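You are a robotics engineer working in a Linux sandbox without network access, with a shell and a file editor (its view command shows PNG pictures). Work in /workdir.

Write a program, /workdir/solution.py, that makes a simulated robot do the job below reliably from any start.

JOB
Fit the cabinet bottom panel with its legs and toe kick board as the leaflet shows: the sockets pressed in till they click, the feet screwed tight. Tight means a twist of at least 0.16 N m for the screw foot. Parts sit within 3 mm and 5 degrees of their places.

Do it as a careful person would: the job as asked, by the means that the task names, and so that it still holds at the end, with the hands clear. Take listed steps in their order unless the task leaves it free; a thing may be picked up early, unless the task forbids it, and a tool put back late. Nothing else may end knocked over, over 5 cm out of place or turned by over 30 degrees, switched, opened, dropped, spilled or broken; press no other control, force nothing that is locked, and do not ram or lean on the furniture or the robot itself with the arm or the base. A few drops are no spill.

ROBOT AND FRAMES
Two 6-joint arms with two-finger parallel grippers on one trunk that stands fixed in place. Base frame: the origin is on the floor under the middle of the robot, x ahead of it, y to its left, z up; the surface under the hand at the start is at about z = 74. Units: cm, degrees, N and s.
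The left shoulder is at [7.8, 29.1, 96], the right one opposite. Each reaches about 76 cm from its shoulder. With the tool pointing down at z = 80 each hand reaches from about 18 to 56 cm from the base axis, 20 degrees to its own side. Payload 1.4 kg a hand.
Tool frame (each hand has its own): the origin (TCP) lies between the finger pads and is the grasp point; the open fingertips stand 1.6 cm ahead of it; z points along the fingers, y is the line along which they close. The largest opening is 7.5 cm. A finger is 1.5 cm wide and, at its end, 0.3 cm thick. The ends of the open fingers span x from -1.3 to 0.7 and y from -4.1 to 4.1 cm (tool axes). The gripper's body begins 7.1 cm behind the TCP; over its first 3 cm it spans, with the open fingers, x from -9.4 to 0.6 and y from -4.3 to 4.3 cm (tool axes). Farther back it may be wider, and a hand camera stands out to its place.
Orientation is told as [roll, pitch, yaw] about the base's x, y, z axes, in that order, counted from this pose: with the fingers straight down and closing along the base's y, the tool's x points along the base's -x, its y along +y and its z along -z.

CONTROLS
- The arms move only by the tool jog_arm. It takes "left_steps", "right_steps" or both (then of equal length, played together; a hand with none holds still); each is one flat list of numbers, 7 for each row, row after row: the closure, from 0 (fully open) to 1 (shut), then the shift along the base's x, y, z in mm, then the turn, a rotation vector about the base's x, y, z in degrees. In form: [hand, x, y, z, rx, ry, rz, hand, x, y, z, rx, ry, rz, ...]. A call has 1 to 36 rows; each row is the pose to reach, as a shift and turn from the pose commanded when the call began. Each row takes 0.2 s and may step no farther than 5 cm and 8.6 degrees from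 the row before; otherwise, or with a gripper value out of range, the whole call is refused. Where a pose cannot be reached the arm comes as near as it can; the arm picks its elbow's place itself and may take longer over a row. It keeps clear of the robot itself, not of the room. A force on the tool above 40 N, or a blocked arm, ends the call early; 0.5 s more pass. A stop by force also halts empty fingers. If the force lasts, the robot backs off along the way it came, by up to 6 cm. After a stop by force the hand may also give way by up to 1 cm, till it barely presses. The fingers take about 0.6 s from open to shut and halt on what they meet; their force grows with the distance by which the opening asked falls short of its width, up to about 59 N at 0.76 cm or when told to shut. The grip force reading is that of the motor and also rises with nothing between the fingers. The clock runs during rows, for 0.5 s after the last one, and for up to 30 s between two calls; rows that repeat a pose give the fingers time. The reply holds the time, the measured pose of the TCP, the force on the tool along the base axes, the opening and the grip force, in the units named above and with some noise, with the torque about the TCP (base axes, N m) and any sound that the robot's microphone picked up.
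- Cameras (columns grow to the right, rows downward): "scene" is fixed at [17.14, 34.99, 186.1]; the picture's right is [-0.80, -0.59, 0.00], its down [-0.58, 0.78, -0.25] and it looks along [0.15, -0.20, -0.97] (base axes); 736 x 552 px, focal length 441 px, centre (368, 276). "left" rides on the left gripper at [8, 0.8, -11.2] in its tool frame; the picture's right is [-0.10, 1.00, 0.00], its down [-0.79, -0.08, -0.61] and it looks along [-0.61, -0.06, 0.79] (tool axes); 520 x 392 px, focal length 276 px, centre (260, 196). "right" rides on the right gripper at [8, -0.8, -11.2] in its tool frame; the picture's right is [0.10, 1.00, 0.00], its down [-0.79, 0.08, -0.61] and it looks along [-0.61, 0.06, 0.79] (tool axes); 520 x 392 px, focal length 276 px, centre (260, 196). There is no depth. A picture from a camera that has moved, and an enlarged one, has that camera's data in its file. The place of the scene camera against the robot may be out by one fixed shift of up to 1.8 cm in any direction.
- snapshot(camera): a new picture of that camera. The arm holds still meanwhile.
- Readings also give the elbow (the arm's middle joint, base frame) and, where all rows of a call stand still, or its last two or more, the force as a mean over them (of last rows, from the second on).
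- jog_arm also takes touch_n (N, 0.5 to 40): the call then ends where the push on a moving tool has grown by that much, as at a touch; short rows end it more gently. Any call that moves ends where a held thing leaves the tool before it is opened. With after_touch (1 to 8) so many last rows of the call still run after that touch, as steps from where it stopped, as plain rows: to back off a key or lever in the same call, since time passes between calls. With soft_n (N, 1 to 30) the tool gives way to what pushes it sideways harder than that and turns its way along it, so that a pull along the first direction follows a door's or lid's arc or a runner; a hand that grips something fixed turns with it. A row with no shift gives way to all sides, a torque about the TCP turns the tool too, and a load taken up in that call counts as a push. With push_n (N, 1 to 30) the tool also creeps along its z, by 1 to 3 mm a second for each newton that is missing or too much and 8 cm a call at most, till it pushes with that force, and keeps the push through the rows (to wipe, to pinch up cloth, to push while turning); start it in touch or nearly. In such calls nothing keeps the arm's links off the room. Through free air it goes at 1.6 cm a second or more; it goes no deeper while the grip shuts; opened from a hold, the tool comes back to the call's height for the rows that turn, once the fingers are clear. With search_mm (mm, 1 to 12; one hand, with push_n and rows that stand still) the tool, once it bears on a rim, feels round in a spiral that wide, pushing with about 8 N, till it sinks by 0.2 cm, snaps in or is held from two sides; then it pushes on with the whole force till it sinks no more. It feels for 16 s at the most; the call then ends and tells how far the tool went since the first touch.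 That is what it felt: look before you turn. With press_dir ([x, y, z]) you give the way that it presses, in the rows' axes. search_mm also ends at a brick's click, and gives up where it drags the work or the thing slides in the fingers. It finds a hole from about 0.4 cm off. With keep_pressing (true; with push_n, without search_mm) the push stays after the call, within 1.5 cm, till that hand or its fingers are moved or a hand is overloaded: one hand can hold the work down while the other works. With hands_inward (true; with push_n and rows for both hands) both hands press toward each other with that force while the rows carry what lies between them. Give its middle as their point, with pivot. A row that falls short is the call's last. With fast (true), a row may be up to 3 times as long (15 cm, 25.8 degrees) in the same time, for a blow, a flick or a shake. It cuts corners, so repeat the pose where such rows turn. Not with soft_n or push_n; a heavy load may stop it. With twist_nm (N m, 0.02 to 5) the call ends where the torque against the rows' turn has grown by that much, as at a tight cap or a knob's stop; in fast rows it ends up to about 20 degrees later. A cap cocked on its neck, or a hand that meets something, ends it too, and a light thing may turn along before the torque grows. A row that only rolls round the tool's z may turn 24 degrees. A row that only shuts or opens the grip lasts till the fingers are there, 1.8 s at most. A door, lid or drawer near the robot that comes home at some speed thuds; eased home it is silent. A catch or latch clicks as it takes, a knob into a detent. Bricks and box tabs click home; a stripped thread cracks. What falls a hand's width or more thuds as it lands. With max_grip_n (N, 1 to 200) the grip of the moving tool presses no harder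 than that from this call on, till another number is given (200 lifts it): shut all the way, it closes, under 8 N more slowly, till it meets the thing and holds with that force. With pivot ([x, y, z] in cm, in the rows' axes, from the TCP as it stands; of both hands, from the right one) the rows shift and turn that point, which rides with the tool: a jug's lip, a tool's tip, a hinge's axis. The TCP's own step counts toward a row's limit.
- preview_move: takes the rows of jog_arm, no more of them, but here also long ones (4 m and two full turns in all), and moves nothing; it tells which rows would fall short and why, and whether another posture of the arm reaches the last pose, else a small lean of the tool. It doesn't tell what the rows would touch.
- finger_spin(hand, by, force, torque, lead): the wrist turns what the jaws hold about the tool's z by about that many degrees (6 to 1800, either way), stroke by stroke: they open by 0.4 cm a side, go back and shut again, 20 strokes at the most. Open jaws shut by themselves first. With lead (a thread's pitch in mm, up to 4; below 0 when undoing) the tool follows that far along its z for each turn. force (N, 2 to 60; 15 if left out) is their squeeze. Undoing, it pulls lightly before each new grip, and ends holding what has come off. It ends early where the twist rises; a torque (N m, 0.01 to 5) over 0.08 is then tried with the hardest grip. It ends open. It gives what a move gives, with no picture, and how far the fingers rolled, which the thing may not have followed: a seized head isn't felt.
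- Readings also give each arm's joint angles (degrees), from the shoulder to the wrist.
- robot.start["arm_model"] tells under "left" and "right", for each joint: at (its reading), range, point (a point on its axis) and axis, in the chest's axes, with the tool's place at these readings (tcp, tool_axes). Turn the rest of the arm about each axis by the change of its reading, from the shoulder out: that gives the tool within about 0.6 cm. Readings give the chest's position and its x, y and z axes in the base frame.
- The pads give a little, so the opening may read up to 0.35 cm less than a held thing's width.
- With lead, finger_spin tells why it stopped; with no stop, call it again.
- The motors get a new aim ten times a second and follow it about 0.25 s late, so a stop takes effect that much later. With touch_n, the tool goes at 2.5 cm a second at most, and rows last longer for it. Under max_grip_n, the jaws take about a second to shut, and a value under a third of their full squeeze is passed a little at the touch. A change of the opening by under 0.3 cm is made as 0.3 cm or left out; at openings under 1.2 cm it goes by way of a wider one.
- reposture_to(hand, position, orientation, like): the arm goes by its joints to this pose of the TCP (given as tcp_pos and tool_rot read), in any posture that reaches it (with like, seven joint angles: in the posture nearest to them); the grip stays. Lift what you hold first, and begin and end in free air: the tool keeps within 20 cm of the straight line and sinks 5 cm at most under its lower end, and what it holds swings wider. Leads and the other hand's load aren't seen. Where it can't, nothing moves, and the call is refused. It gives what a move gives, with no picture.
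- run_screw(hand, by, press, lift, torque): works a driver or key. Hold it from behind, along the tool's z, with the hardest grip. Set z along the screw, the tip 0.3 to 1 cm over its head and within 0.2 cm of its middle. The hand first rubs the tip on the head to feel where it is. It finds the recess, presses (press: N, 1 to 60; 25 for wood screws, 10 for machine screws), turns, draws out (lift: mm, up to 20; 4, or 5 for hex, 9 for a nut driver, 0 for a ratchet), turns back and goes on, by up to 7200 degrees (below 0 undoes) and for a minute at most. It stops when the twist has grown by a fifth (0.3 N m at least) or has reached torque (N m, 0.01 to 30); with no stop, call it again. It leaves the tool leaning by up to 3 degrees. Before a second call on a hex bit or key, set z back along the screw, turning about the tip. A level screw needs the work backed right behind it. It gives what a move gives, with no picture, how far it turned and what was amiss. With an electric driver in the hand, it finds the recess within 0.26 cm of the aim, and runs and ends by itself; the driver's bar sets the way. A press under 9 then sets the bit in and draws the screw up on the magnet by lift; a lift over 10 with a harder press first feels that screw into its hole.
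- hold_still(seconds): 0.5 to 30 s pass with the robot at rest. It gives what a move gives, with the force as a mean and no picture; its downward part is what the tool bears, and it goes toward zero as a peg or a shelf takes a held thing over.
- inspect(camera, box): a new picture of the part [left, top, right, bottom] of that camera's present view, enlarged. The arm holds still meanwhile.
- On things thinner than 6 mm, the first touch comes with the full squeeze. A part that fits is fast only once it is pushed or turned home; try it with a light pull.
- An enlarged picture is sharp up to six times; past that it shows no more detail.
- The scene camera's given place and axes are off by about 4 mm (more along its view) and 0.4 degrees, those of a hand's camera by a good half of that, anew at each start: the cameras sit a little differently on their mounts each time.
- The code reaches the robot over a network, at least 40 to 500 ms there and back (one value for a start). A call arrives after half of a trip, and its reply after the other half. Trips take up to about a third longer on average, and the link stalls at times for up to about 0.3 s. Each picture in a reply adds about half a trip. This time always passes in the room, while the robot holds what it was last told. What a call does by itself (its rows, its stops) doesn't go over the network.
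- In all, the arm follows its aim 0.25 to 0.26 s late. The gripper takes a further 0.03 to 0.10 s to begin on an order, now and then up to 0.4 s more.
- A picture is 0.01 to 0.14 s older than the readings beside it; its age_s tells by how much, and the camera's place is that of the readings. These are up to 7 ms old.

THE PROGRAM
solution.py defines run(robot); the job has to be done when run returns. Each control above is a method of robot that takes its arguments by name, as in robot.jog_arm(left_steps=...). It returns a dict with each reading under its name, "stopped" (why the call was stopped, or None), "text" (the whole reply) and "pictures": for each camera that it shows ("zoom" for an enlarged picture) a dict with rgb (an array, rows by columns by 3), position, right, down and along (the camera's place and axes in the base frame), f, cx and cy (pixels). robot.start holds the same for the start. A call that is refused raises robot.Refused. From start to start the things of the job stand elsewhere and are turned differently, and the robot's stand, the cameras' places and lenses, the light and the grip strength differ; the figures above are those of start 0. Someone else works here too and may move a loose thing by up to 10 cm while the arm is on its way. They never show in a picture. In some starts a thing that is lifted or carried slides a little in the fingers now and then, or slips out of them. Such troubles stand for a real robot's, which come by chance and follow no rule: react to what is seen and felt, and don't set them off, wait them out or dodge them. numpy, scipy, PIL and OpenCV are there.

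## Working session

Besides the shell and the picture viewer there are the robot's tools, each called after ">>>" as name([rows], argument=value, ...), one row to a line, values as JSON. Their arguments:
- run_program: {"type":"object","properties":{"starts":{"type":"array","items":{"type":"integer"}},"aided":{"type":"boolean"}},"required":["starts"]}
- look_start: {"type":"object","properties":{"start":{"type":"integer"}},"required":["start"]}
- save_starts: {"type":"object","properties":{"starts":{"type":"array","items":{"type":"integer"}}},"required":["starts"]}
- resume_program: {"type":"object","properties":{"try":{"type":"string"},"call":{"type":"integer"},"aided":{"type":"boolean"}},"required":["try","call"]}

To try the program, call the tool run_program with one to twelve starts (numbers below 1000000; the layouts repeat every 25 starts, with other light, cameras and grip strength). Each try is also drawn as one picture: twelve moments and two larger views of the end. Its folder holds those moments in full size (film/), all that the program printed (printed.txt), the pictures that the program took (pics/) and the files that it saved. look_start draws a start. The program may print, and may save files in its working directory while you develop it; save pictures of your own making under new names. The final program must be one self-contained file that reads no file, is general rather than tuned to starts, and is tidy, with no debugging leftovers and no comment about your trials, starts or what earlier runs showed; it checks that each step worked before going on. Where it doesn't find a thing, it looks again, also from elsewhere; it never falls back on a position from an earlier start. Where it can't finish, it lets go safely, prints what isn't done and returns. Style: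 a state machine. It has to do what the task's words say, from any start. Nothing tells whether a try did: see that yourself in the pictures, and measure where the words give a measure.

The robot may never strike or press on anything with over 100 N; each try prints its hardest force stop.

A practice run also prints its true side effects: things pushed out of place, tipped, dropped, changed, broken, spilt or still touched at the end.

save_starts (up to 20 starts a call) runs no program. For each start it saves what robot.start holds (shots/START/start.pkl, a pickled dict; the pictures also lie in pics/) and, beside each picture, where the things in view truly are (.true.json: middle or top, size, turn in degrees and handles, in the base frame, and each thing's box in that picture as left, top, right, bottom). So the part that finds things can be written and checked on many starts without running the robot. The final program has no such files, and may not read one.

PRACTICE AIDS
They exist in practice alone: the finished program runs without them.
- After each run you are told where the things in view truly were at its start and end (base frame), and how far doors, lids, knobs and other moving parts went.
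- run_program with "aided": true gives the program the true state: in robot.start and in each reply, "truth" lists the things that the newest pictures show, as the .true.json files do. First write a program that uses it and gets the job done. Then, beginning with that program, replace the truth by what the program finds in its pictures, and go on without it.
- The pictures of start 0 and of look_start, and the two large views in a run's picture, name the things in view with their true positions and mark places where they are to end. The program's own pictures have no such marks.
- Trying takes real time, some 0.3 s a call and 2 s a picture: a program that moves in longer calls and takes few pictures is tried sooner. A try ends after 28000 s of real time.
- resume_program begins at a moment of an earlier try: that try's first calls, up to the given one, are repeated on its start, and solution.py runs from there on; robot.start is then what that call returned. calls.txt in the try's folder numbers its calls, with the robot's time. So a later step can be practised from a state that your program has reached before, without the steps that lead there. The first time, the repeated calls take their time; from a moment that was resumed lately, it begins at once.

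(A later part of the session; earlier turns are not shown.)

```bash
cd /workdir && cat src/00_head.py src/10_geometry.py src/20_shapes.py src/25_parts.py
```

```text
"""Fits the cabinet bottom panel with its sockets, legs, clips, feet and toe kick board.

Units: cm, degrees, N.  Poses are 4 x 4 matrices in the base frame.
"""
import itertools
from collections import namedtuple

import cv2
import numpy as np
from scipy.ndimage import map_coordinates
from scipy.optimize import least_squares
from scipy.spatial import ConvexHull
from scipy.spatial.transform import Rotation

TABLE_Z = 74.0
PANEL_Z = TABLE_Z + 1.8
UP = np.array([0.0, 0.0, 1.0])


# ---------------------------------------------------------------- geometry

def rot(vector):
    """Rotation matrices from rotation vectors."""
    vector = np.asarray(vector, float)
    return Rotation.from_rotvec(vector.reshape(-1, 3), degrees=True).as_matrix().reshape(vector.shape + (3,))


def rot_about(axis, angle):
    return rot(np.asarray(angle, float)[..., None] * np.eye(3)['xyz'.index(axis)])


def rotvec(matrix):
    return Rotation.from_matrix(matrix).as_rotvec(degrees=True)


def pose(place=(0, 0, 0), axes=np.eye(3)):
    place, axes = np.asarray(place, float), np.asarray(axes, float)
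    out = np.zeros(np.broadcast_shapes(place.shape[:-1], axes.shape[:-2]) + (4, 4))
    out[..., :3, :3], out[..., :3, 3], out[..., 3, 3] = axes, place, 1
    return out


def turn(axis, angle):
    return pose(axes=rot_about(axis, angle))


def inv(frame):
    return np.linalg.inv(frame)


def apply(frame, points):
    """Points of a frame (or of each of several frames) in the outer frame."""
    points = np.asarray(points, float)
    if frame.ndim == 2:
        return points @ frame[:3, :3].T + frame[:3, 3]
    return points @ frame[..., :3, :3].swapaxes(-1, -2) + frame[..., None, :3, 3]


def shifted(frame, shift):
    return pose(shift) @ frame


def nudged(frame, step):
    """A pose shifted by step[:3] and turned about its own origin by step[3:]."""
    return pose(frame[:3, 3] + step[:3], rot(step[3:]) @ frame[:3, :3])


def step_between(start, end):
    return np.r_[end[:3, 3] - start[:3, 3], rotvec(end[:3, :3] @ start[:3, :3].T)]


def unit(vector):
    return vector / (np.linalg.norm(vector, axis=-1, keepdims=True) + 1e-12)


def norm(vector):
    return np.linalg.norm(vector, axis=-1)


def yaw_of(frame):
    return np.degrees(np.arctan2(frame[1, 0], frame[0, 0]))


def lean_of(frame):
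    return np.degrees(np.arccos(np.clip(frame[2, 2], -1, 1)))


def wrapped(angle, period=360):
    return (angle + period / 2) % period - period / 2


def ramp(value, zero, one):
    return np.clip((value - zero) / (one - zero), 0, 1)


# ---------------------------------------------------------------- shapes

def circle(radius, x=0.0, y=0.0, sides=32):
    angle = (np.arange(sides) + 0.5) * 2 * np.pi / sides
    return np.c_[np.cos(angle), np.sin(angle)] * radius / np.cos(np.pi / sides) ** 0.5 + [x, y]


def rectangle(length, width, x=0.0, y=0.0, corner=0.0):
    signs = np.array([[1, 1], [-1, 1], [-1, -1], [1, -1]])
    middles = signs * [length / 2 - corner, width / 2 - corner] + [x, y]
    return np.repeat(middles, 5, 0) + circle(corner, sides=20) if corner else middles


class Solid:
    """A convex outline drawn out from z = low to high, maybe tapered or with holes."""

    def __init__(self, outline, low, high, top=None, holes=()):
        top = outline if top is None else top
        self.low = np.c_[outline, np.full(len(outline), low)]
        self.high = np.c_[top, np.full(len(top), high)]
        self.corners = np.r_[self.low, self.high]
        self.sides = unit(np.cross(np.roll(self.low, -1, 0) - self.low, self.high - self.low))
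        self.normals = np.r_[self.sides, [UP, -UP]]
        self.offsets = np.r_[(self.sides * self.low).sum(1), high, -low]
        self.holes = holes

    def edges(self):
        """Start, end and the normals of the two faces of every edge."""
        ups = np.tile(UP, (len(self.low), 1))
        yield self.low, np.roll(self.low, -1, 0), -ups, self.sides
        yield self.high, np.roll(self.high, -1, 0), ups, self.sides
        yield self.low, self.high, np.roll(self.sides, 1, 0), self.sides
        for hole in self.holes:
            ups = np.tile(UP, (len(hole.low), 1))
            for rim, face, own in ((hole.high, ups, self.high), (hole.low, -ups, self.low)):
                if abs(rim[0, 2] - own[0, 2]) < 1e-3:
                    yield rim, np.roll(rim, -1, 0), face, -hole.sides

    def span(self, eye, rays):
        """Where rays from the eye enter and leave the solid."""
        slope = rays @ self.normals.T
        at = (self.offsets - self.normals @ eye) / np.where(abs(slope) < 1e-9, 1e-9, slope)
        return np.where(slope < 0, at, 0).max(1), np.where(slope >= 0, at, 1e6).min(1)

    def thickness(self, eye, rays, reach):
        """How much material the rays pass within their reach."""
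        enter, leave = self.span(eye, rays)
        leave = np.minimum(leave, reach)
        total = np.maximum(leave - enter, 0)
        for hole in self.holes:
            start, end = hole.span(eye, rays)
            total -= np.maximum(np.minimum(end, leave) - np.maximum(start, enter), 0)
        return total


class Shape:
    """Solids of one colour, with sample points along their edges."""

    def __init__(self, colour, solids, spacing=0.25):
        self.colour, self.solids = colour, solids
        self.corners = np.concatenate([solid.corners for solid in solids])
        self.middle = (self.corners.min(0) + self.corners.max(0)) / 2
        self.size = np.ptp(self.corners, axis=0)
        start, end, first, second = map(np.concatenate, zip(*(e for solid in solids for e in solid.edges())))
        count = np.maximum(np.round(norm(end - start) / spacing), 1).astype(int)
        edge = np.repeat(np.arange(len(count)), count)
        share = np.concatenate([(np.arange(n) + 0.5) / n for n in count])
        self.points = start[edge] + share[:, None] * (end - start)[edge]
        self.tangents = unit(end - start)[edge]
        self.first, self.second = first[edge], second[edge]
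        self.creased = (self.first * self.second).sum(1) < 0.6

    def blocks(self, eye, points, reach):
        rays = unit(points - eye)
        return sum(solid.thickness(eye, rays, reach) for solid in self.solids) > 0.008

    def seen_from(self, eye):
        """Visible edge points, their outward directions, and which of them lie on the outline."""
        rays = unit(self.points - eye)
        first, second = (self.first * rays).sum(1) < 0, (self.second * rays).sum(1) < 0
        keep = np.flatnonzero((first != second) | (first & second & self.creased))
        keep = keep[~self.blocks(eye, self.points[keep], norm(self.points[keep] - eye) - 0.03)]
        points = self.points[keep]
        outward = unit(np.cross(self.tangents[keep], rays[keep]))
        outward *= np.sign((outward * (self.first + self.second)[keep]).sum(1))[:, None]
        return points, outward, ~self.blocks(eye, points + 0.1 * outward, 1e6)

    def resting(self, axes, place):
        """The pose with these axes, its middle over place and its lowest point at place's height."""
        frame = pose(axes=axes)
        corners = apply(frame, self.corners)
        return shifted(frame, np.asarray(place) - np.r_[apply(frame, self.middle)[:2], corners[:, 2].min()])


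FRONT_X, REAR_X, LEG_Y, PEG_X, EYE_X, PIN_Y = -4.8, 7.0, 10.5, 1.8, 3.5, 1.9
STATIONS = [(x, y) for x in (REAR_X, FRONT_X) for y in (LEG_Y, -LEG_Y)]

PANEL = Shape('white', [Solid(rectangle(22, 30), -0.01, 0, holes=[
    Solid(outline, -0.01, 0) for outline in [np.array([[-9.42, 0], [-6.85, -1.8], [-6.85, 1.8]])]
    + [circle(0.54, x, y + peg, 12) for x, y in STATIONS for peg in (-PEG_X, PEG_X)]])], 0.6)
SOCKET = Shape('black', [Solid(rectangle(5.6, 4.4, corner=0.8), 1.0, 1.8),
                         Solid(circle(1.95), 1.8, 3.6, holes=[Solid(rectangle(1.9, 1.9), 1.9, 3.6)])]
               + [Solid(circle(0.5, x, sides=16), 0.1, 1.0) for x in (-PEG_X, PEG_X)])
LEG = Shape('black', [Solid(rectangle(1.8, 1.8), 0, 1.6),
                      Solid(circle(1.5), 1.6, 7.6, holes=[Solid(circle(0.92, sides=24), 5.0, 7.6)])])
CLIP = Shape('orange', [Solid(circle(2.0), 0, 1.6, holes=[Solid(circle(1.55), 0, 1.6)]),
                        Solid(circle(0.9, EYE_X, sides=24), 0, 1.6, holes=[Solid(circle(0.45, EYE_X, sides=16), 0, 1.6)]),
                        Solid(rectangle(0.8, 0.8, 2.3), 0, 1.6)])
FOOT = Shape('grey', [Solid(circle(0.87, sides=16), 0, 1.85), Solid(circle(2.35), 1.85, 3.17),
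                      Solid(circle(2.35), 3.17, 3.3, circle(2.2))])
BOARD = Shape('brown', [Solid(rectangle(30, 1.2), 0, 9.6)], 0.6)


def fingertips(width):
    """The ends of both fingers in the tool frame."""
    return Shape('black', [Solid(rectangle(3.7, 0.95, -1.25, side * (width / 2 + 0.475)), -2.0, 1.5,
                                 rectangle(1.1, 0.3, 0.05, side * (width / 2 + 0.15))) for side in (1, -1)])


def gripper_body(width):
    """The roots of the fingers and the rails in the tool frame."""
    roots = [Solid(rectangle(10, 2.5, -4.4, side * (width / 2 + 1.25)), -5.1, -2.0,
                   rectangle(3.8, 1.0, -1.3, side * (width / 2 + 0.5))) for side in (1, -1)]
    return Shape('black', roots + [Solid(rectangle(10, width + 5, -4.4), -6.8, -5.1),
                                   Solid(rectangle(10, 8.8, -4.4), -11, -6.3)], 5)


SOCKET_HOLDER = Shape('pink', [Solid(rectangle(15, 16.5), 0, 1.8, holes=[
    Solid(circle(0.55, x, y + peg, 12), 0.8, 1.8) for x in (-4, 4) for y in (-4.25, 4.25) for peg in (-PEG_X, PEG_X)])], 0.6)
LEG_HOLDER = Shape('pink', [Solid(rectangle(29, 15), 0, 1.8, holes=[
    Solid(outline, 0.2, 1.8) for y in (-4, 4) for outline in (
        circle(0.95, -11.7, y, 16), circle(0.95, -3.9, y, 16), rectangle(1.9, 1.9, 3.6, y), rectangle(1.9, 1.9, 10.6, y))])], 0.6)
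BOARD_HOLDER = Shape('wood', [Solid(rectangle(14, 6), 0, 0.6)] + [
    Solid(rectangle(2.3, 2.3, x, y), 0.6, 2.4) for x in (-5.85, 5.85) for y in (-1.85, 1.85)], 0.6)
BRACKETS = Shape('black', [Solid(rectangle(1.5, 2.1, x, 1.65), 4.3, 5.4) for x in (-LEG_Y, LEG_Y)])
PINS = Shape('white', [Solid(circle(0.4, x, PIN_Y, 12), 2.8, 4.3) for x in (-LEG_Y, LEG_Y)])
SLAB = Shape('white', [Solid(rectangle(22.2, 30, -0.1), -1.8, 0)], 5)
LEAFLET = Shape('white', [Solid(rectangle(0.3, 42), 0, 29.7)], 1)
STAND = Shape('black', [Solid(rectangle(24.4, 86, 4), 80, 89.5), Solid(circle(4, -2, sides=8), 89.5, 190)]
              + [Solid(circle(5.5, 6, y, 8), 89.5, 100) for y in (-30, 30)], 20)

# A way to hold a part: the width between the pads, the headings that fit (None: any), where along its x,
# the point of the pads that lies on its axis, how high that is at the least, how low the fingertips may reach.
Hold = namedtuple('Hold', 'width headings along pad height floor cost')
# A kind of part: how many, how far over its seat it is lined up, the leans at which it can rest, its holds.
Kind = namedtuple('Kind', 'name shape count rise leans holds')
TIP_PAD, MID_PAD = (-0.15, 0.9), (-0.5, 0.1)
SOCKETS = Kind('socket', SOCKET, 4, 1.8, [('x', 0), ('x', 30), ('x', 98), ('y', 115), ('x', 180)], [
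    Hold(3.9, None, 0, TIP_PAD, 2.6, 2.0, 0), Hold(4.4, (0, 180), 0, TIP_PAD, 1.4, -9, 1.5)])
LEGS = Kind('leg', LEG, 4, 2.6, [('x', 0), ('x', 90), ('x', 180)], [
    Hold(3.0, None, 0, MID_PAD, 4.4, 0, 0), Hold(3.0, None, 0, MID_PAD, 6.0, 0, 0.4),
    Hold(3.0, None, 0, TIP_PAD, 4.2, 0, 0.6), Hold(3.0, None, 0, TIP_PAD, 6.2, 0, 0.9)])
CLIPS = Kind('clip', CLIP, 2, 7.0, [('x', 0), ('x', 90)], [Hold(4.0, None, 0, TIP_PAD, 0.8, 0.2, 0)])
FEET = Kind('foot', FOOT, 4, 2.8, [('x', 0), ('x', 52), ('x', 90), ('x', 180)], [
    Hold(4.7, None, 0, MID_PAD, 2.55, -9, 0), Hold(4.7, None, 0, TIP_PAD, 2.55, 1.8, 0.2)])
BOARDS = Kind('board', BOARD, 1, 4.0, [('x', 0)], [
    Hold(1.2, (0, 180), along, (-1.0, -1.0), 8.4, 0, abs(along) / 2) for along in (0, -2.5, 2.5)])
KINDS = [SOCKETS, LEGS, CLIPS, FEET, BOARDS]
```

```bash
cd /workdir && cat src/30_vision.py src/40_arm.py
```

```text
# ---------------------------------------------------------------- pictures

Fit = namedtuple('Fit', 'frame information support cover score')


class View:
    """One picture, the pose of its camera, and the colour that white has in it."""

    def __init__(self, picture, white=None, correction=np.eye(4)):
        axes = np.array([picture['right'], picture['down'], picture['along']], float).T
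        self.frame = correction @ pose(picture['position'], Rotation.from_matrix(axes).as_matrix())
        self.focal, self.centre = picture['f'], np.array([picture['cx'], picture['cy']], float)
        self.rgb = np.asarray(picture['rgb'], np.float32)
        self.white = white
        self.hidden = np.zeros(self.rgb.shape[:2], np.uint8)
        self._colours = {}

    @property
    def eye(self):
        return self.frame[:3, 3]

    def project(self, points):
        local = (np.asarray(points, float) - self.eye) @ self.frame[:3, :3]
        return self.centre + self.focal * local[..., :2] / np.maximum(local[..., 2:], 0.5)

    def lift(self, pixels, height):
        """Where the rays through these pixels pass a height."""
        flat = (np.asarray(pixels, float) - self.centre) / self.focal
        rays = flat @ self.frame[:3, :2].T + self.frame[:3, 2]
        return self.eye + rays * (height - self.eye[2]) / np.minimum(rays[..., 2:], -1e-3)

    def pixels_per_cm(self, point):
        return self.focal / max((point - self.eye) @ self.frame[:3, 2], 1.0)

    def shows(self, points, border=0):
        pixels = self.project(points)
        return ((pixels > border) & (pixels < np.array(self.hidden.shape[::-1]) - border)).all(-1)

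    def colour(self, name):
        """For each pixel, how much it looks like the named material."""
        if name not in self._colours:
            smooth = (cv2.GaussianBlur(self.rgb, (0, 0), 0.8) + 3) / (self.white + 3)
            red, green, blue = np.log(smooth).transpose(2, 0, 1)
            self._colours[name] = COLOURS[name](smooth.mean(-1), red - green, blue - green).astype(np.float32)
        return self._colours[name]

    def polygon(self, points, origin=(0, 0)):
        return cv2.convexHull(np.clip((self.project(points) - origin - 0.5) * 16, -1e6, 1e6).astype(np.int32))

    def paint(self, mask, shape, frame, origin=(0, 0)):
        """Marks what the shape covers in a mask whose corner lies at origin."""
        for solid in shape.solids:
            layer = cv2.fillConvexPoly(np.zeros_like(mask), self.polygon(apply(frame, solid.corners), origin), 1, shift=4)
            for hole in solid.holes:
                if hole.low[0, 2] <= solid.low[0, 2]:
                    near, far = (cv2.fillConvexPoly(np.zeros_like(mask), self.polygon(apply(frame, rim), origin), 1, shift=4)
                                 for rim in (hole.high, hole.low))
                    layer[near & far > 0] = 0
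            mask |= layer
        return mask

    def mask(self, things, grow=2):
        """The pixels that the robot or one of these (shape, pose) pairs hides."""
        mask = np.zeros_like(self.hidden)
        for shape, frame in things:
            if self.shows(apply(frame, shape.corners), -100).any():
                self.paint(mask, shape, frame)
        return cv2.dilate(mask, np.ones((2 * grow + 1,) * 2, np.uint8)) | self.hidden


COLOURS = {
    'white': lambda light, red, blue: ramp(light, 0.42, 0.6) * ramp(blue, -0.22, -0.12) * ramp(red, 0.2, 0.12),
    'black': lambda light, red, blue: ramp(light, 0.42, 0.3) * ramp(red - blue - 0.5 * ramp(light, 0.3, 0.08), 0.42, 0.22),
    'orange': lambda light, red, blue: ramp(red, 0.33, 0.48) * ramp(blue, -0.4, -0.6),
    'grey': lambda light, red, blue: ramp(red - blue, 0.3, 0.1) * ramp(light, 0.12, 0.22) * ramp(light, 0.85, 0.7),
    'brown': lambda light, red, blue: ramp(red, 0.22, 0.32) * ramp(light, 0.45, 0.33) * ramp(blue, -0.65, -0.5),
    'pink': lambda light, red, blue: ramp(red + 0.6 * blue, 0.02, 0.09) * ramp(light, 0.25, 0.35) * ramp(red, 0.45, 0.38),
}


def sample(image, pixels):
    return map_coordinates(image, [pixels[..., 1] - 0.5, pixels[..., 0] - 0.5], order=1, mode='nearest')


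def template(view, shape, frame):
    """The pixels that a shape covers, those in a band round it, and the corner of both."""
    band = max(2, round(0.25 * view.pixels_per_cm(apply(frame, shape.middle))))
    pixels = np.clip(view.project(apply(frame, shape.corners)), -400, 1100)
    origin = np.floor(pixels.min(0)).astype(int) - band - 1
    size = np.ceil(pixels.max(0)).astype(int) + band + 1 - origin
    inside = view.paint(np.zeros(size[::-1], np.uint8), shape, frame, origin)
    around = cv2.dilate(inside, cv2.getStructuringElement(cv2.MORPH_ELLIPSE, (2 * band + 1,) * 2)) - inside
    return inside.astype(np.float32), around.astype(np.float32), origin


def match(view, shape, frame, reach, hidden):
    """Slides a shape's outline over the picture, up to reach (cm) each way: best score and shift in pixels."""
    inside, around, origin = template(view, shape, frame)
    reach = int(reach * view.pixels_per_cm(apply(frame, shape.middle)))
    size = tuple(int(n) + 2 * reach for n in inside.shape[::-1])
    cut = np.float32([[1, 0, reach - origin[0]], [0, 1, reach - origin[1]]])
    free = cv2.warpAffine((1 - hidden).astype(np.float32), cut, size, flags=cv2.INTER_NEAREST)
    colour = cv2.warpAffine(view.colour(shape.colour), cut, size, flags=cv2.INTER_NEAREST) * free
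    inner, outer = (cv2.matchTemplate(colour, kernel, cv2.TM_CCORR)
                    / (0.9 * cv2.matchTemplate(free, kernel, cv2.TM_CCORR) + 0.1 * kernel.sum() + 1e-6)
                    for kernel in (inside, around))
    _, best, _, at = cv2.minMaxLoc(inner - 0.8 * outer)
    return best, np.array(at) - reach


def slid(view, shape, frame, shift):
    """The pose, moved at its height so that its picture moves by shift."""
    middle = apply(frame, shape.middle)
    return shifted(frame, view.lift(view.project(middle) + shift, middle[2]) - middle)


def find_edges(view, shape, frame, reach, hidden):
    """Pairs the shape's visible edge points with the steps in the picture near them."""
    points, outward, outline = shape.seen_from(apply(inv(frame), view.eye))
    pixels = view.project(apply(frame, points))
    normals = unit(view.project(apply(frame, points + 0.01 * outward)) - pixels)
    usable = view.shows(apply(frame, points), 3) & (sample(hidden, pixels) == 0)
    cover = usable[outline].mean() if outline.any() else 0.0
    points, outline, pixels, normals = points[usable], outline[usable], pixels[usable], normals[usable]
    steps = np.arange(-reach - 2, reach + 2.1, 0.5)
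    line = pixels[:, None] + steps[:, None] * normals[:, None]
    along = 0.7 * normals[:, None, ::-1] * [1, -1]
    profile = np.stack([sample(view.rgb[..., c], line + along) + sample(view.rgb[..., c], line - along)
                        for c in range(3)], -1) / 2
    slope = norm(profile[:, 5:-3] - profile[:, 3:-5]) / view.white.mean()
    own = sample(view.colour(shape.colour), line)
    before, after = own[:, :-8], own[:, 8:]
    fitting = np.where(outline[:, None], np.clip(before - after, 0, 1) + 0.15 * before, before * after)
    peak = (slope >= np.roll(slope, 1, 1)) & (slope >= np.roll(slope, -1, 1))
    peak[:, [0, -1]] = False
    merit = np.sqrt(slope) * fitting * peak * np.exp(-0.5 * (steps[4:-4] / reach) ** 2) * (sample(hidden, line[:, 4:-4]) == 0)
    row, best = np.arange(len(points)), np.clip(merit.argmax(1), 1, merit.shape[1] - 2)
    left, mid, right = (slope[row, best + k] for k in (-1, 0, 1))
    offset = steps[4:-4][best] + 0.5 * np.clip(0.5 * (left - right) / (left - 2 * mid + right - 1e-9), -1, 1)
    weight = ramp(mid, 0.015, 0.15) * ramp(fitting[row, best], 0.05, 0.4) * (merit[row, best] > 0)
    return points, pixels + offset[:, None] * normals, normals, weight, outline, cover


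def fit(view, shape, frame, spread, hidden=None, reach=0.5, axes=np.eye(3), expected=None):
    """Moves a pose till the shape's edges lie on those of the picture.

    spread: how far the pose may lie from the expected one, along and about the given axes.
    """
    hidden = view.hidden if hidden is None else hidden
    centred = pose(shape.middle)
    expected = (frame if expected is None else expected) @ centred
    both = np.kron(np.eye(2), axes)
    prior = both @ np.diag(1 / np.square(spread)) @ both.T
    scale = view.pixels_per_cm(apply(frame, shape.middle))
    reaches = np.round(np.geomspace(max(reach * scale, 3), 2, 5 if reach * scale > 5 else 3))
    for pixels in reaches:
        points, found, normals, strength, outline, cover = find_edges(view, shape, frame, pixels, hidden)
        if strength.sum() < 6:
            return Fit(frame, np.zeros((6, 6)), 0.0, cover, 0.0)
        tolerance = 0.22 * pixels
        for _ in range(4):
            world, middle = apply(frame, points), frame @ centred
            at = view.project(world)
            miss = ((found - at) * normals).sum(1)
            local = np.c_[normals * view.focal, -(normals * (at - view.centre)).sum(1)]
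            pull = local @ view.frame[:3, :3].T / ((world - view.eye) @ view.frame[:3, 2])[:, None]
            slopes = np.c_[pull, np.radians(np.cross(world - middle[:3, 3], pull))]
            weight = strength / (1 + (miss / tolerance) ** 2) / tolerance ** 2 * min(1, 60 / strength.sum())
            information = slopes.T @ (slopes * weight[:, None])
            step = np.linalg.solve(information + prior, slopes.T @ (weight * miss) - prior @ step_between(expected, middle))
            frame = nudged(middle, step) @ inv(centred)
    good = (abs(miss) < max(0.8, 0.06 * scale)) & (strength > 0.3)
    support = good[outline].mean() if outline.any() else 0.0
    return Fit(frame, information, support, cover, match(view, shape, frame, 0, hidden)[0])


# ---------------------------------------------------------------- the arms

FINGERS_DOWN = np.diag([-1.0, 1.0, -1.0])
JOINT_LOW = np.array([-148, -88, 18, -88, 2, -118.0])
JOINT_HIGH = np.array([173, 118, 175, 88, 178, 118.0])
JOINT_POINTS = np.array([[0, 0, 0], [2, 0, 0], [2, 0, 26.4], [26.5, 0, 32.4], [26.5, 0, 25], [26.5, 0, 25]])
STIFFNESS = np.radians([80, 80, 80, 10, 10, 10])        # N m per degree
DEAD_BAND = 0.28                                        # degrees that friction holds a joint off its aim
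FULL_OPENING = 7.5
# What the readings miss: joint offsets, give of the links (degrees per N m), place of the base, camera mount.
ERROR_MEAN = np.r_[np.zeros(6), 0.07, 0.07, 0.07, 0.55, 0.7, 0.6, np.zeros(12)]
ERROR_SPREAD = np.r_[[2.0] * 6, 0.01, 0.1, 0.1, 0.3, 0.3, 0.01, [1.5] * 3, 0.2, 0.2, 0.6, [0.04] * 3, [0.25] * 3]


class Setback(Exception):
    """A step did not go as planned."""


def tool_axes(heading, tilt=0):
    """Fingers down, then swung out by tilt toward the heading."""
    return rot_about('z', heading) @ rot_about('y', -np.asarray(tilt)) @ FINGERS_DOWN


def shoulder(side):
    return np.array([6.0, 30.0 * side, 96.0])


def joints_for(side, tools):
    """The six joint angles that bring the tool to each pose; out of reach the elbow is straight."""
    wrist = (tools @ [-4.4, 0, -16.63, 1])[..., :3] - shoulder(side)
    ahead, fingers = unit(wrist * [1, 1, 0]), tools[..., :3, 2]
    across = np.cross(UP, ahead)
    pitch = np.arctan2((fingers * ahead).sum(-1), fingers[..., 2]) % (2 * np.pi)
    out, up = (wrist * ahead).sum(-1) - 2 - 7.4 * np.sin(pitch), wrist[..., 2] - 7.4 * np.cos(pitch)
    upper, fore, reach = 26.4, np.hypot(24.5, 6), np.hypot(out, up)
    raised = np.arccos(np.clip((upper ** 2 + reach ** 2 - fore ** 2) / (2 * upper * reach), -1, 1))
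    bent = np.arccos(np.clip((upper ** 2 + fore ** 2 - reach ** 2) / (2 * upper * fore), -1, 1))
    lift, elbow = np.pi / 2 - np.arctan2(up, out) - raised, np.pi - bent + np.arctan2(6, 24.5)
    hinge = np.cross(np.sin(pitch)[..., None] * ahead + np.cos(pitch)[..., None] * UP, across)
    back = -tools[..., :3, 0]
    roll = np.arctan2(-(np.cross(hinge, back) * fingers).sum(-1), (hinge * back).sum(-1))
    swing = np.arcsin(np.clip((fingers * across).sum(-1), -1, 1))
    return np.degrees(np.stack([-side * np.arctan2(wrist[..., 1], wrist[..., 0]), lift, elbow,
                                pitch - lift - elbow, np.pi / 2 + side * swing, side * roll], -1))


def joint_margin(joints):
    return np.minimum(joints - JOINT_LOW, JOINT_HIGH - joints).min(-1)


def linkage(side, joints):
    """The tool's pose, and a point and the direction of each joint's axis."""
    axes = np.array([[0, 0, -side], [0, 1, 0], [0, 1, 0], [0, 1, 0], [side, 0, 0], [0, 0, side]], float)
    frame, points, directions = pose(shoulder(side)), [], []
    for point, axis, turned in zip(JOINT_POINTS, axes, rot(axes * (joints - [0, 0, 90, 90, 90, 0])[:, None])):
        points.append(apply(frame, point))
        directions.append(frame[:3, :3] @ axis)
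        frame = frame @ pose(point - turned @ point, turned)
    return frame @ pose([22.1, 0, 8.37], FINGERS_DOWN), np.array(points), np.array(directions)


def jacobian(side, joints, point):
    """Joint torques (N m) for each unit of force (N) at a point and of torque."""
    _, points, directions = linkage(side, joints)
    return np.c_[np.cross(directions, point - points) / 100, directions]


def weight_torques(side, joints):
    tool, points, directions = linkage(side, joints)
    links = [((points[1] + points[2]) / 2, 1.2, 1), ((points[2] + points[3]) / 2, 0.9, 2),
             (points[4], 0.4, 3), (apply(tool, [-4, 0, -10]), 0.7, 5)]
    return sum((np.cross(middle - points, -0.0981 * mass * UP) * directions).sum(1) * (np.arange(6) <= last)
               for middle, mass, last in links)


def true_tool(side, joints, errors, load=0.0):
    """Where the tool really is at these joint readings, while the joints bear down with load (N m)."""
    bent = joints + errors[:6] + errors[6:12] * (weight_torques(side, joints) - load)
    return nudged(np.eye(4), errors[12:18]) @ linkage(side, bent)[0]


class Arm:
    """One arm with its gripper and camera: knows its true pose and moves it."""

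    def __init__(self, robot, name):
        self.robot, self.name, self.side = robot, name, 1 if name == 'left' else -1
        self.errors, self.mount, self.white = ERROR_MEAN.copy(), np.eye(4), None
        self.closure, self.parked, self.heard = 0.0, False, ''
        self.take(robot.start)
        self.aim = self.joints

    def take(self, reply):
        axes = Rotation.from_euler('xyz', reply[self.name + '_tool_rot'], degrees=True).as_matrix() @ FINGERS_DOWN
        self.reading = pose(reply[self.name + '_tcp_pos'], axes)
        self.joints = joints_for(self.side, self.reading)
        self.width = reply[self.name + '_grip_width']
        self.heard += str(reply.get('heard') or '')
        if reply.get('stopped'):
            wrench = np.r_[reply[self.name + '_contact_force'], reply[self.name + '_wrist_torque']]
            self.aim = self.joints - jacobian(self.side, self.joints, self.reading[:3, 3]) @ wrench / STIFFNESS

    @property
    def load(self):
        """The torques with which the joints press on something, beyond their friction."""
        lag = self.aim - self.joints
        return STIFFNESS * (lag - np.clip(lag, -DEAD_BAND, DEAD_BAND))

    @property
    def tool(self):
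        return true_tool(self.side, self.joints, self.errors, self.load)

    def pressing(self):
        """The force with which the tool presses down, reckoned from shoulder and elbow."""
        slopes = jacobian(self.side, self.joints, self.reading[:3, 3])
        return -np.linalg.lstsq(slopes[:, :3], self.load, rcond=None)[0][2]

    def joints_near(self, tools):
        """The joint readings for tool poses, but for the give of the links."""
        return joints_for(self.side, inv(nudged(np.eye(4), self.errors[12:18])) @ tools) - self.errors[:6]

    def joints_at(self, tool):
        """The joint readings at which the tool really has this pose."""
        joints = self.joints_near(tool)
        return joints - self.errors[6:12] * weight_torques(self.side, joints)

    def aim_for(self, tool, force=(0, 0, 0), point=None):
        """The joint aims at which the tool has this pose while it presses with a force at a point."""
        joints = self.joints_at(tool)
        torques = jacobian(self.side, joints + self.errors[:6], tool[:3, 3] if point is None else point)[:, :3] @ force
        return joints + torques * (1 / STIFFNESS + self.errors[6:12])

    def play(self, aims, **options):
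        """Runs through joint aims, a row each; returns why it was stopped, if it was."""
        self.parked = False
        poses = [linkage(self.side, aim)[0] for aim in [self.aim, *aims]]
        done = 0
        while done < len(aims):
            rows = [np.zeros(6)]
            for tool in poses[done + 1:done + 37]:
                row = step_between(poses[done], tool)
                if len(rows) > 1 and (norm(row[3:]) > 170 or norm(row[3:] - rows[-1][3:]) > 8.5):
                    break
                rows.append(row)
            steps = [float(x) for row in rows[1:] for x in (self.closure, *10 * row[:3], *row[3:])]
            reply = self.robot.jog_arm(**{self.name + '_steps': steps}, **options)
            done += len(rows) - 1
            self.aim = aims[done - 1]
            self.take(reply)
            if reply['stopped']:
                return reply['stopped']
        return None

    def paced(self, path, speed=4.0, turning=7.0):
        """Rows along a path of joint aims from the present one, eased at both ends."""
        path = np.array([self.aim, *path])
        fine = np.concatenate([np.linspace(a, b, int(abs(b - a).max() / 4) + 2)[1:] for a, b in zip(path, path[1:])])
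        fine = np.r_[path[:1], fine]
        poses = [linkage(self.side, joints)[0] for joints in fine]
        steps = np.array([step_between(a, b) for a, b in zip(poses, poses[1:])])
        length = np.r_[0, np.cumsum(np.maximum(norm(steps[:, :3]) / speed, norm(steps[:, 3:]) / turning) + 1e-6)]
        count = int(np.ceil(length[-1] + 0.9))
        strides = np.minimum(1, 0.55 * np.minimum(np.arange(count) + 1, count - np.arange(count)))
        marks = np.cumsum(strides) / strides.sum() * length[-1]
        return list(np.stack([np.interp(marks, length, column) for column in fine.T], -1))

    def follow(self, path, speed=4.0):
        """Moves through free air along joint readings, the last of them landed with friction allowed for."""
        before = path[max(len(path) - 3, 0)] if len(path) > 1 else self.joints
        last = path[-1] + np.clip(path[-1] - before, -0.6 * DEAD_BAND, 0.6 * DEAD_BAND)
        stopped = self.play(self.paced([*path[:-1], last], speed))
        if stopped:
            raise Setback(f'the {self.name} arm was stopped: {stopped}')

    def line(self, *tools, speed=2.0):
        """Moves the tool along straight lines."""
        path = []
        for start, end in zip([self.tool, *tools], tools):
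            step = step_between(start, end)
            count = int(max(norm(step[:3]) / 2, norm(step[3:]) / 10)) + 1
            path += [self.joints_at(nudged(start, step * (k + 1) / count)) for k in range(count)]
        self.follow(path, speed)

    def open_to(self, width):
        self.closure = float(np.clip(1 - width / FULL_OPENING, 0, 1))

    def work_fingers(self, width, **options):
        self.open_to(width)
        self.play([self.aim] * 2, **options)

    def park(self):
        """Swings out to the side, where the scene camera sees past the arm."""
        tool = pose([8, 55 * self.side, 100], tool_axes(85 * self.side))
        self.aim = joints_for(self.side, tool)
        self.take(self.robot.reposture_to(hand=self.name, position=[float(x) for x in tool[:3, 3]],
                                          orientation=[0, 0, 85 * self.side],
                                          like=[float(x) for x in np.insert(self.aim, 2, 0)]))
        self.parked = True

    def view_of(self, picture):
        """A picture of the hand's camera with its true pose, and the gripper marked as hiding things."""
        tool = self.tool
        view = View(picture, self.white, tool @ nudged(np.eye(4), self.errors[18:]) @ self.mount @ inv(self.reading))
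        grow = int(0.2 * view.pixels_per_cm(tool[:3, 3]))
        view.hidden = view.mask([(fingertips(self.width), tool)], grow // 2 + 1) | view.mask([(gripper_body(self.width), tool)], grow * 2)
        return view

    def look(self):
        return self.view_of(self.robot.snapshot(camera=self.name)['pictures'][self.name])
```

```bash
cd /workdir && cat src/50_plan.py src/60_survey.py
```

```text
# ---------------------------------------------------------------- planning

Move = namedtuple('Move', 'arm grip width target final cost')
Obstacles = namedtuple('Obstacles', 'supports others')
BACK_OFF = 6.0
FINGER_PLAY = 1.8
REGRIP_COST = 4.0


def hand_points(width):
    """Centres and radii of balls that cover the hand, in the tool frame."""
    balls = []
    for z, back, thick in [(1.5, -0.6, 0.3), (0.6, -1.3, 0.45), (-0.5, -2.1, 0.65), (-1.5, -2.9, 0.9),
                           (-2.6, -4.0, 1.3), (-3.6, -5.4, 1.8), (-4.6, -7.4, 2.2), (-5.6, -9.4, 2.5)]:
        for x, side, out in itertools.product(np.linspace(0.6, back, int((0.6 - back) / 1.4) + 2), (1, -1), (0, thick)):
            balls.append([x, side * (width / 2 + out), z, 0.4 * (z < -3)])
    balls += [[x, y, -7.6, 1.5] for x in np.linspace(-8.4, -0.4, 5) for y in np.linspace(-3.4, 3.4, 4)]
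    balls += [[-4.4, 0, z, 3.6] for z in (-11, -14, -17)] + [[-8.5, 0, -9.8, 2], [8.4, 0, -12.1, 2.6]]
    balls += [[x, 0, -12.1, 1.2] for x in (0, 1.7, 3.4, 5.1)]
    balls = np.array(balls)
    return balls[:, :3], balls[:, 3]


def arm_points(side, joints):
    """Centres and radii of balls that cover the wrist and forearm."""
    swing, lift = np.radians(-side * joints[..., :1]), np.radians(joints[..., 1:2])
    fore = lift + np.radians(joints[..., 2:3])
    pitch = fore + np.radians(joints[..., 3:4])
    ahead = np.concatenate([np.cos(swing), np.sin(swing), 0 * swing], -1)

    def way(angle):
        return np.sin(angle) * ahead + np.cos(angle) * UP

    elbow = shoulder(side) + 2 * ahead + 26.4 * way(lift)
    bend = elbow + 24.5 * way(fore) + 6 * way(fore - np.pi / 2)
    motor = bend + 7.4 * way(pitch) + 6 * way(pitch - np.pi / 2)
    return np.stack([motor, bend, 0.75 * bend + 0.25 * elbow, (bend + elbow) / 2], -2), np.full(4, 4.8)


def clearance(points, radii, things, table=False):
    """The least gap, up to 3 cm, between each set of balls and the things."""
    flat, sizes = points.reshape(-1, 3), np.broadcast_to(radii, points.shape[:-1]).ravel()
    gaps = np.minimum(flat[:, 2] - TABLE_Z - sizes, 3.0) if table else np.full(len(flat), 3.0)
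    low, high = (flat - sizes[:, None]).min(0) - 3, (flat + sizes[:, None]).max(0) + 3
    for shape, frame in things:
        corners = apply(frame, shape.corners)
        if (corners.min(0) < high).all() and (corners.max(0) > low).all():
            local = apply(inv(frame), flat)
            near = np.flatnonzero((abs(local - shape.middle) - shape.size / 2).max(1) - sizes < 3)
            for solid in shape.solids:
                gap = (local[near] @ solid.normals.T - solid.offsets).max(1) - sizes[near]
                gaps[near] = np.minimum(gaps[near], gap)
    return gaps.reshape(points.shape[:-1]).min(-1)


def robot_points(side, tools, width):
    """The balls of hand and arm for each tool pose."""
    hand, hand_radii = hand_points(width)
    arm, arm_radii = arm_points(side, joints_for(side, tools))
    return np.concatenate([apply(tools, hand), arm], -2), np.r_[hand_radii, arm_radii]


def backed_off(tools, share=1.0):
    return pose(share * UP) @ tools @ pose([0, 0, -share * BACK_OFF])


def grips_of(kind, frame):
    """Tool poses in the part's frame, with the width and the cost of each."""
    level = np.degrees(np.arctan2(frame[2, 1], frame[2, 0]))
    tools, widths, costs = [], [], []
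    for hold in kind.holds:
        headings = hold.headings or level + np.arange(0, 360, 15)
        axes = tool_axes(*(grid.ravel() for grid in np.meshgrid(headings, np.arange(-180, 180, 7.5))))
        pad = np.array([hold.pad[0], 0, hold.pad[1]])
        drop = -(axes[:, 2] @ (np.array([[0.6, 0, 1.6], [-0.6, 0, 1.5]]) - pad).T).min(1)
        height = np.maximum(hold.height, hold.floor + drop)
        tools.append(pose(height[:, None] * UP + [hold.along, 0, 0] - axes @ pad, axes))
        widths.append(np.full(len(axes), hold.width))
        costs.append(np.full(len(axes), hold.cost))
    tools, widths, costs = map(np.concatenate, (tools, widths, costs))
    free = np.zeros(len(tools), bool)
    for width in set(widths):
        points = apply(tools[widths == width], hand_points(width + 0.3)[0])
        free[widths == width] = clearance(points, hand_points(width)[1], [(kind.shape, np.eye(4))]) > 0.05
    return tools[free], widths[free], costs[free]


def posture_costs(arm, tools, rise):
    """How awkward it is to work at each tool pose; infinite where the arm can't."""
    costs = np.full(tools.shape[:-2], np.inf)
    lowest = apply(tools, [[0, 2, 1.5], [0, -2, 1.5], [-9.4, 0, -4.7], [10, 0, -11]])[..., 2].min(-1)
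    able = (tools[..., 2, 2] < -0.25) & (abs(tools[..., 2, 1]) < 0.65) & (lowest > TABLE_Z)
    tools = tools[able]
    margin = np.min([joint_margin(arm.joints_near(at)) for at in (tools, shifted(tools, rise * UP), backed_off(tools))], 0)
    tilt = np.degrees(np.arccos(-tools[:, 2, 2].clip(-1, 1)))
    outward = np.degrees(np.arcsin(-tools[:, 2, 0]))
    costs[able] = np.where(margin > 4, (tilt / 50) ** 2 + 3 * ramp(margin, 22, 4) ** 2 + 4 * tools[:, 2, 1] ** 2
                           + 0.5 * ramp(outward, 15, -15), np.inf)
    return costs


def crowding_costs(arm, tools, widths, rise, obstacles):
    """What it costs to come so near to other things at each tool pose; infinite where the hand would hit them."""
    costs = np.zeros(len(tools))
    for width in set(widths):
        at = tools[widths == width]
        opened = np.stack([at, backed_off(at, 0.33), backed_off(at, 0.67), backed_off(at)], 1)
        shut = np.stack([at, shifted(at, 0.5 * rise * UP), shifted(at, rise * UP)], 1)
        (wide, radii), (narrow, _) = robot_points(arm.side, opened, width + FINGER_PLAY), robot_points(arm.side, shut, width)
        points = np.concatenate([wide, narrow], 1)
        under = clearance(points, radii, obstacles.supports, table=True).min(1)
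        beside = clearance(points, radii, obstacles.others).min(1)
        costs[widths == width] = np.where((under > 0.05) & (beside > 0.15), 3 * ramp(beside, 1.6, 0.15) ** 2, np.inf)
    return costs


def choose_move(arms, kind, start, seats, stops, obstacles, held=None, shunned=()):
    """The next carry of a part: to one of its seats, or to a stop from which another grip gets it further.

    stops() gives poses at which it may be set down, and their costs.  held: the Move whose grip already holds it.
    """
    grips, widths, grip_costs = grips_of(kind, start)
    if held:
        grips, widths, grip_costs = np.r_[grips, [held.grip]], np.r_[widths, held.width], np.r_[grip_costs, 0]
    owner = np.repeat(np.arange(len(arms)), len(grips))
    grips, widths, grip_costs = np.tile(grips, (len(arms), 1, 1)), np.tile(widths, len(arms)), np.tile(grip_costs, len(arms))

    def postures(frames, rise):
        return np.concatenate([posture_costs(arm, frames @ grips[owner == k, None], rise) for k, arm in enumerate(arms)])

    def with_crowding(costs, frame, rise, rows):
        for k, arm in enumerate(arms):
            mine = rows & (owner == k) & np.isfinite(costs)
            if mine.any():
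                costs[mine] += crowding_costs(arm, frame @ grips[mine], widths[mine], rise, obstacles)
        return costs

    every = np.ones(len(grips), bool)
    if held:
        taking = np.full(len(grips), np.inf)
        taking[np.flatnonzero(owner == arms.index(held.arm))[-1]] = 0
    else:
        taking = with_crowding(postures(start[None], 3.0)[:, 0], start, 3.0, every) + grip_costs
        for tool in shunned:
            taking += 3 * (norm((start @ grips)[:, :3, :3] - tool[:3, :3]).sum(1) < 0.9)
    seating = np.stack([with_crowding(1.5 * postures(seat[None], kind.rise)[:, 0], seat, kind.rise, every) for seat in seats], 1)
    finishing = seating.min(1) + grip_costs
    row = np.argmin(taking + finishing)
    best = Move(arms[owner[row]], grips[row], widths[row], seats[seating[row].argmin()], True, (taking + finishing)[row])
    if best.cost > REGRIP_COST + 2 and np.isfinite(taking).any() and np.isfinite(finishing).any():
        frames, stop_costs = stops()
        stopping = 0.5 * (postures(frames, 3.0) + grip_costs[:, None])
        unchecked = np.ones(len(frames), bool)
        while len(frames):
            rest, chain = finishing, []
            for _ in range(3):
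                onward = stopping + rest[:, None]
                putting = stopping + onward.min(0) + stop_costs + REGRIP_COST
                rest = putting.min(1)
                chain.insert(0, (putting.argmin(1), onward.argmin(0)))
                if np.isfinite(taking + rest).any():
                    break
            row = first = np.argmin(taking + rest)
            if not (taking + rest)[first] < best.cost:
                break
            visited = []
            for put, take in chain:
                visited.append(put[row])
                row = take[put[row]]
            if not unchecked[visited].any():
                return Move(arms[owner[first]], grips[first], widths[first], frames[visited[0]], False, (taking + rest)[first])
            for stop in {stop for stop in visited if unchecked[stop]}:
                useful = np.isfinite(taking) | np.isfinite(finishing) | (len(chain) > 1)
                stopping[:, stop] = np.where(useful, with_crowding(stopping[:, stop], frames[stop], 3.0, useful), np.inf)
                unchecked[stop] = False
    return best if np.isfinite(best.cost) else None


def route(arm, tool, obstacles, load=None):
    """Joint readings that take the tool to a pose over whatever is in the way; load: points that ride with it."""
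    start, end = arm.joints, arm.joints_at(tool)
    share = np.linspace(0, 1, 25)[:, None]
    width, best = max(arm.width, FULL_OPENING * (1 - arm.closure)), None
    for lift, fold, wait in [(0, 0, 0), (5, 0, 0), (9, 0, 0.1), (14, 0, 0.15), (16, 12, 0.15), (22, 5, 0.2), (30, 25, 0.2), (35, 10, 0.25)]:
        onward = ramp(share, wait, 1 - wait)
        bump = np.sin(np.pi / 2 * ramp(np.minimum(share, 1 - share), 0, 0.3))
        path = np.clip(start + onward * (end - start) + bump * [0, -lift, fold, lift - fold, 0, 0], JOINT_LOW - 2, JOINT_HIGH)
        tools = np.array([true_tool(arm.side, joints, arm.errors) for joints in path])
        points, radii = robot_points(arm.side, tools, width)
        if load is not None:
            points, radii = np.concatenate([points, apply(tools, load)], 1), np.r_[radii, np.zeros(len(load))]
        gaps = clearance(points, radii, obstacles.supports + obstacles.others, table=True)
        travelled = np.minimum(norm(points - points[0]).max(1), norm(points - points[-1]).max(1))
        wanted = np.minimum(2.5, np.minimum(gaps[0], gaps[-1]) - 0.1 + 0.25 * travelled)
        short = np.maximum(wanted - gaps, 0).max()
        if best is None or short < best[0] - 0.1:
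            best = short, path
        if short < 0.1:
            break
    return list(best[1][1:-1]) + [end]


# ---------------------------------------------------------------- finding things

ON_TABLE = [1, 1, 0.15, 0.5, 0.5, 8]


def upright(frame, height):
    return pose([*frame[:2, 3], height], rot_about('z', yaw_of(frame)))


def best_match(view, shape, frames, reach, hidden):
    """The best fitting of several poses, slid to where it fits, and its score."""
    matches = [match(view, shape, frame, reach, hidden) for frame in frames]
    best = int(np.argmax([score for score, _ in matches]))
    return slid(view, shape, frames[best], matches[best][1]), matches[best][0]


def turned(shape, frame, angles):
    """The pose turned about the upright through the shape's middle."""
    middle = pose(apply(frame, shape.middle))
    return [middle @ turn('z', angle) @ inv(middle) @ frame for angle in angles]


def white_in(view, panel):
    """The colour of the panel's face."""
    points = np.array(list(itertools.product(np.arange(-7, 7), np.arange(-10, 10), [0])))
    points = apply(panel, points)
    pixels = view.project(points[view.shows(points, 2)])
    pixels = pixels[sample(view.hidden, pixels) == 0]
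    return np.array([np.percentile(sample(view.rgb[..., c], pixels), 60) for c in range(3)])


class SceneCamera:
    """The fixed camera; the panel tells its height and what is white."""

    def __init__(self, robot):
        self.robot, self.correction, self.white, self.wide = robot, np.eye(4), None, None

    def look(self):
        self.wide = View(self.robot.snapshot(camera='scene')['pictures']['scene'], self.white, self.correction)
        return self.wide

    def zoom(self, point, span):
        """An enlarged picture about span (cm) high round a point."""
        size = np.array(self.wide.hidden.shape[::-1])
        half = size / 2 * np.clip(span * self.wide.pixels_per_cm(point) / size[1], 1 / 6, 1)
        middle = np.clip(self.wide.project(point), half, size - half)
        box = [int(round(edge)) for edge in np.r_[middle - half, middle + half]]
        return View(self.robot.inspect(camera='scene', box=box)['pictures']['zoom'], self.white, self.correction)

    def find_panel(self):
        """The panel's pose, or None."""
        view = self.look()
        grid = np.stack(np.meshgrid(np.arange(10, 85, 0.5), np.arange(-60, 60, 0.5), [PANEL_Z], indexing='ij'), -1)[:, :, 0]
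        blue = sample(view.rgb[..., 2], view.project(grid))
        contrast = cv2.blur(blue, (60, 44)) - cv2.blur(blue, (72, 56))
        panel = pose(grid[np.unravel_index(contrast.argmax(), contrast.shape)])
        self.white = white_in(view, panel)
        view = self.zoom(panel[:3, 3], 48)
        panel, _ = best_match(view, PANEL, turned(PANEL, panel, range(-20, 21, 4)), 3, view.hidden)
        found = max((fit(view, PANEL, frame, [2, 2, 1.5, 0.4, 0.4, 5], reach=1.0) for frame in turned(PANEL, panel, (0, 180))),
                    key=lambda result: result.support)
        if found.support < 0.5:
            return None
        middle = found.frame[:3, 3]
        self.correction = shifted(self.correction, (middle - view.eye) * (PANEL_Z - middle[2]) / (middle - view.eye)[2])
        return upright(pose(view.lift(view.project(middle), PANEL_Z), found.frame[:3, :3]), PANEL_Z)


def camera_in_tool(side):
    along, right = np.array([-0.61, -0.06 * side, 0.79]), np.array([-0.1 * side, 1, 0])
    return pose([8, 0.8 * side, -11.2], Rotation.from_matrix(np.array([right, np.cross(along, right), along]).T).as_matrix())


def viewpoints(arm, point, distances, obstacles, lowest):
    """Free tool poses from which the hand's camera looks at a point, just past the fingertips."""
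    heading, tilt, roll, distance = np.array(list(itertools.product(range(-180, 180, 15), range(-15, 70, 10), (-20, 0, 20), distances))).T
    axes = tool_axes(heading, tilt) @ rot_about('x', roll)
    camera = camera_in_tool(arm.side)
    tools = pose(point - (axes @ (camera[:3, 3] + distance[:, None] * (camera[:3, :3] @ unit(np.array([0, -0.25, 1]))))[..., None])[..., 0], axes)
    tools = tools[(tools[:, 2, 3] > lowest) & (joint_margin(arm.joints_near(tools)) > 15)]
    if len(tools):
        tools = tools[clearance(*robot_points(arm.side, tools, FULL_OPENING), obstacles.supports + obstacles.others, table=True) > 2.9]
    return tools


def calibration_poses(arm, panel, obstacles, count=6):
    """Views of the panel that tell the most about the arm's errors, in an order that keeps the way short."""
    tools = viewpoints(arm, panel[:3, 3], (26, 33), obstacles, TABLE_Z + 15)
    tools = tools[::len(tools) // 150 + 1]
    joints, slopes = arm.joints_near(tools), []
    for tool, angles in zip(tools, joints):
        turning = jacobian(arm.side, angles, panel[:3, 3]).T * np.c_[[np.radians(100) / 0.06] * 3 + [1 / 0.12] * 3]
        shifting = np.r_[np.eye(3) / 0.06, np.zeros((3, 3))]
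        slopes.append(np.c_[turning, turning * weight_torques(arm.side, angles), shifting] * ERROR_SPREAD[:15])
    known, chosen = np.eye(15), []
    for _ in range(count):
        chosen.append(max(set(range(len(tools))) - set(chosen), key=lambda k: np.linalg.slogdet(known + slopes[k].T @ slopes[k])[1]))
        known = known + slopes[chosen[-1]].T @ slopes[chosen[-1]]
    order = min(itertools.permutations(chosen), key=lambda order: abs(np.diff([arm.joints, *joints[list(order)]], axis=0)).max(1).sum())
    return tools[list(order)]


def calibrate(arm, panel, obstacles, things):
    """Fits the arm's errors and its camera's mount to several views of the panel and of its own fingertips."""
    sightings, mounts = [], []

    def misses(errors):
        parts = [(errors - ERROR_MEAN) / ERROR_SPREAD]
        for joints, seen, weight in sightings:
            frame = true_tool(arm.side, joints, errors) @ nudged(np.eye(4), errors[18:]) @ arm.mount @ seen
            parts.append(weight @ step_between(panel, frame))
        return np.concatenate(parts)

    for tool in calibration_poses(arm, panel, obstacles):
        arm.follow(route(arm, tool, obstacles))
        view, tool = arm.look(), arm.tool
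        if not sightings:
            arm.white = view.white = white_in(view, panel)
        hidden = view.mask(things, 5)
        guess, _ = best_match(view, PANEL, turned(PANEL, panel, range(-6, 7, 3)), 4 if len(sightings) < 3 else 2, hidden)
        found = fit(view, PANEL, guess, [2, 2, 1.5, 3, 3, 4], hidden, reach=1.6)
        roots = cv2.dilate(view.paint(np.zeros_like(hidden), gripper_body(arm.width), tool), np.ones((13, 13), np.uint8))
        tips = fit(view, fingertips(arm.width), tool, [0.3, 0.3, 0.3, 0.2, 0.2, 0.2], roots, 0.5, tool[:3, :3])
        debug('cal', arm.name, arm.joints, step_between(panel, found.frame), '%.2f %.2f' % (found.support, tips.support), step_between(np.eye(4), inv(tips.frame) @ tool))
        if found.support > 0.5:
            spread = np.linalg.inv(found.information + 1e-3 * np.eye(6)) + np.diag([0.04] * 3 + [0.1] * 3) ** 2
            correction = tool @ nudged(np.eye(4), arm.errors[18:]) @ arm.mount
            sightings.append((arm.joints, inv(correction) @ found.frame, np.linalg.cholesky(np.linalg.inv(spread)).T))
        if tips.support > 0.75:
            mounts.append(step_between(np.eye(4), inv(tips.frame) @ tool @ nudged(np.eye(4), arm.errors[18:]) @ arm.mount))
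            arm.mount = nudged(np.eye(4), np.median(mounts, 0))
        arm.errors = least_squares(misses, arm.errors, x_scale=ERROR_SPREAD, loss='soft_l1', f_scale=2, max_nfev=8).x
    debug('errors', arm.errors, np.median(mounts, 0), misses(arm.errors)[24:].reshape(-1, 6))
    return len(sightings) >= 4
```

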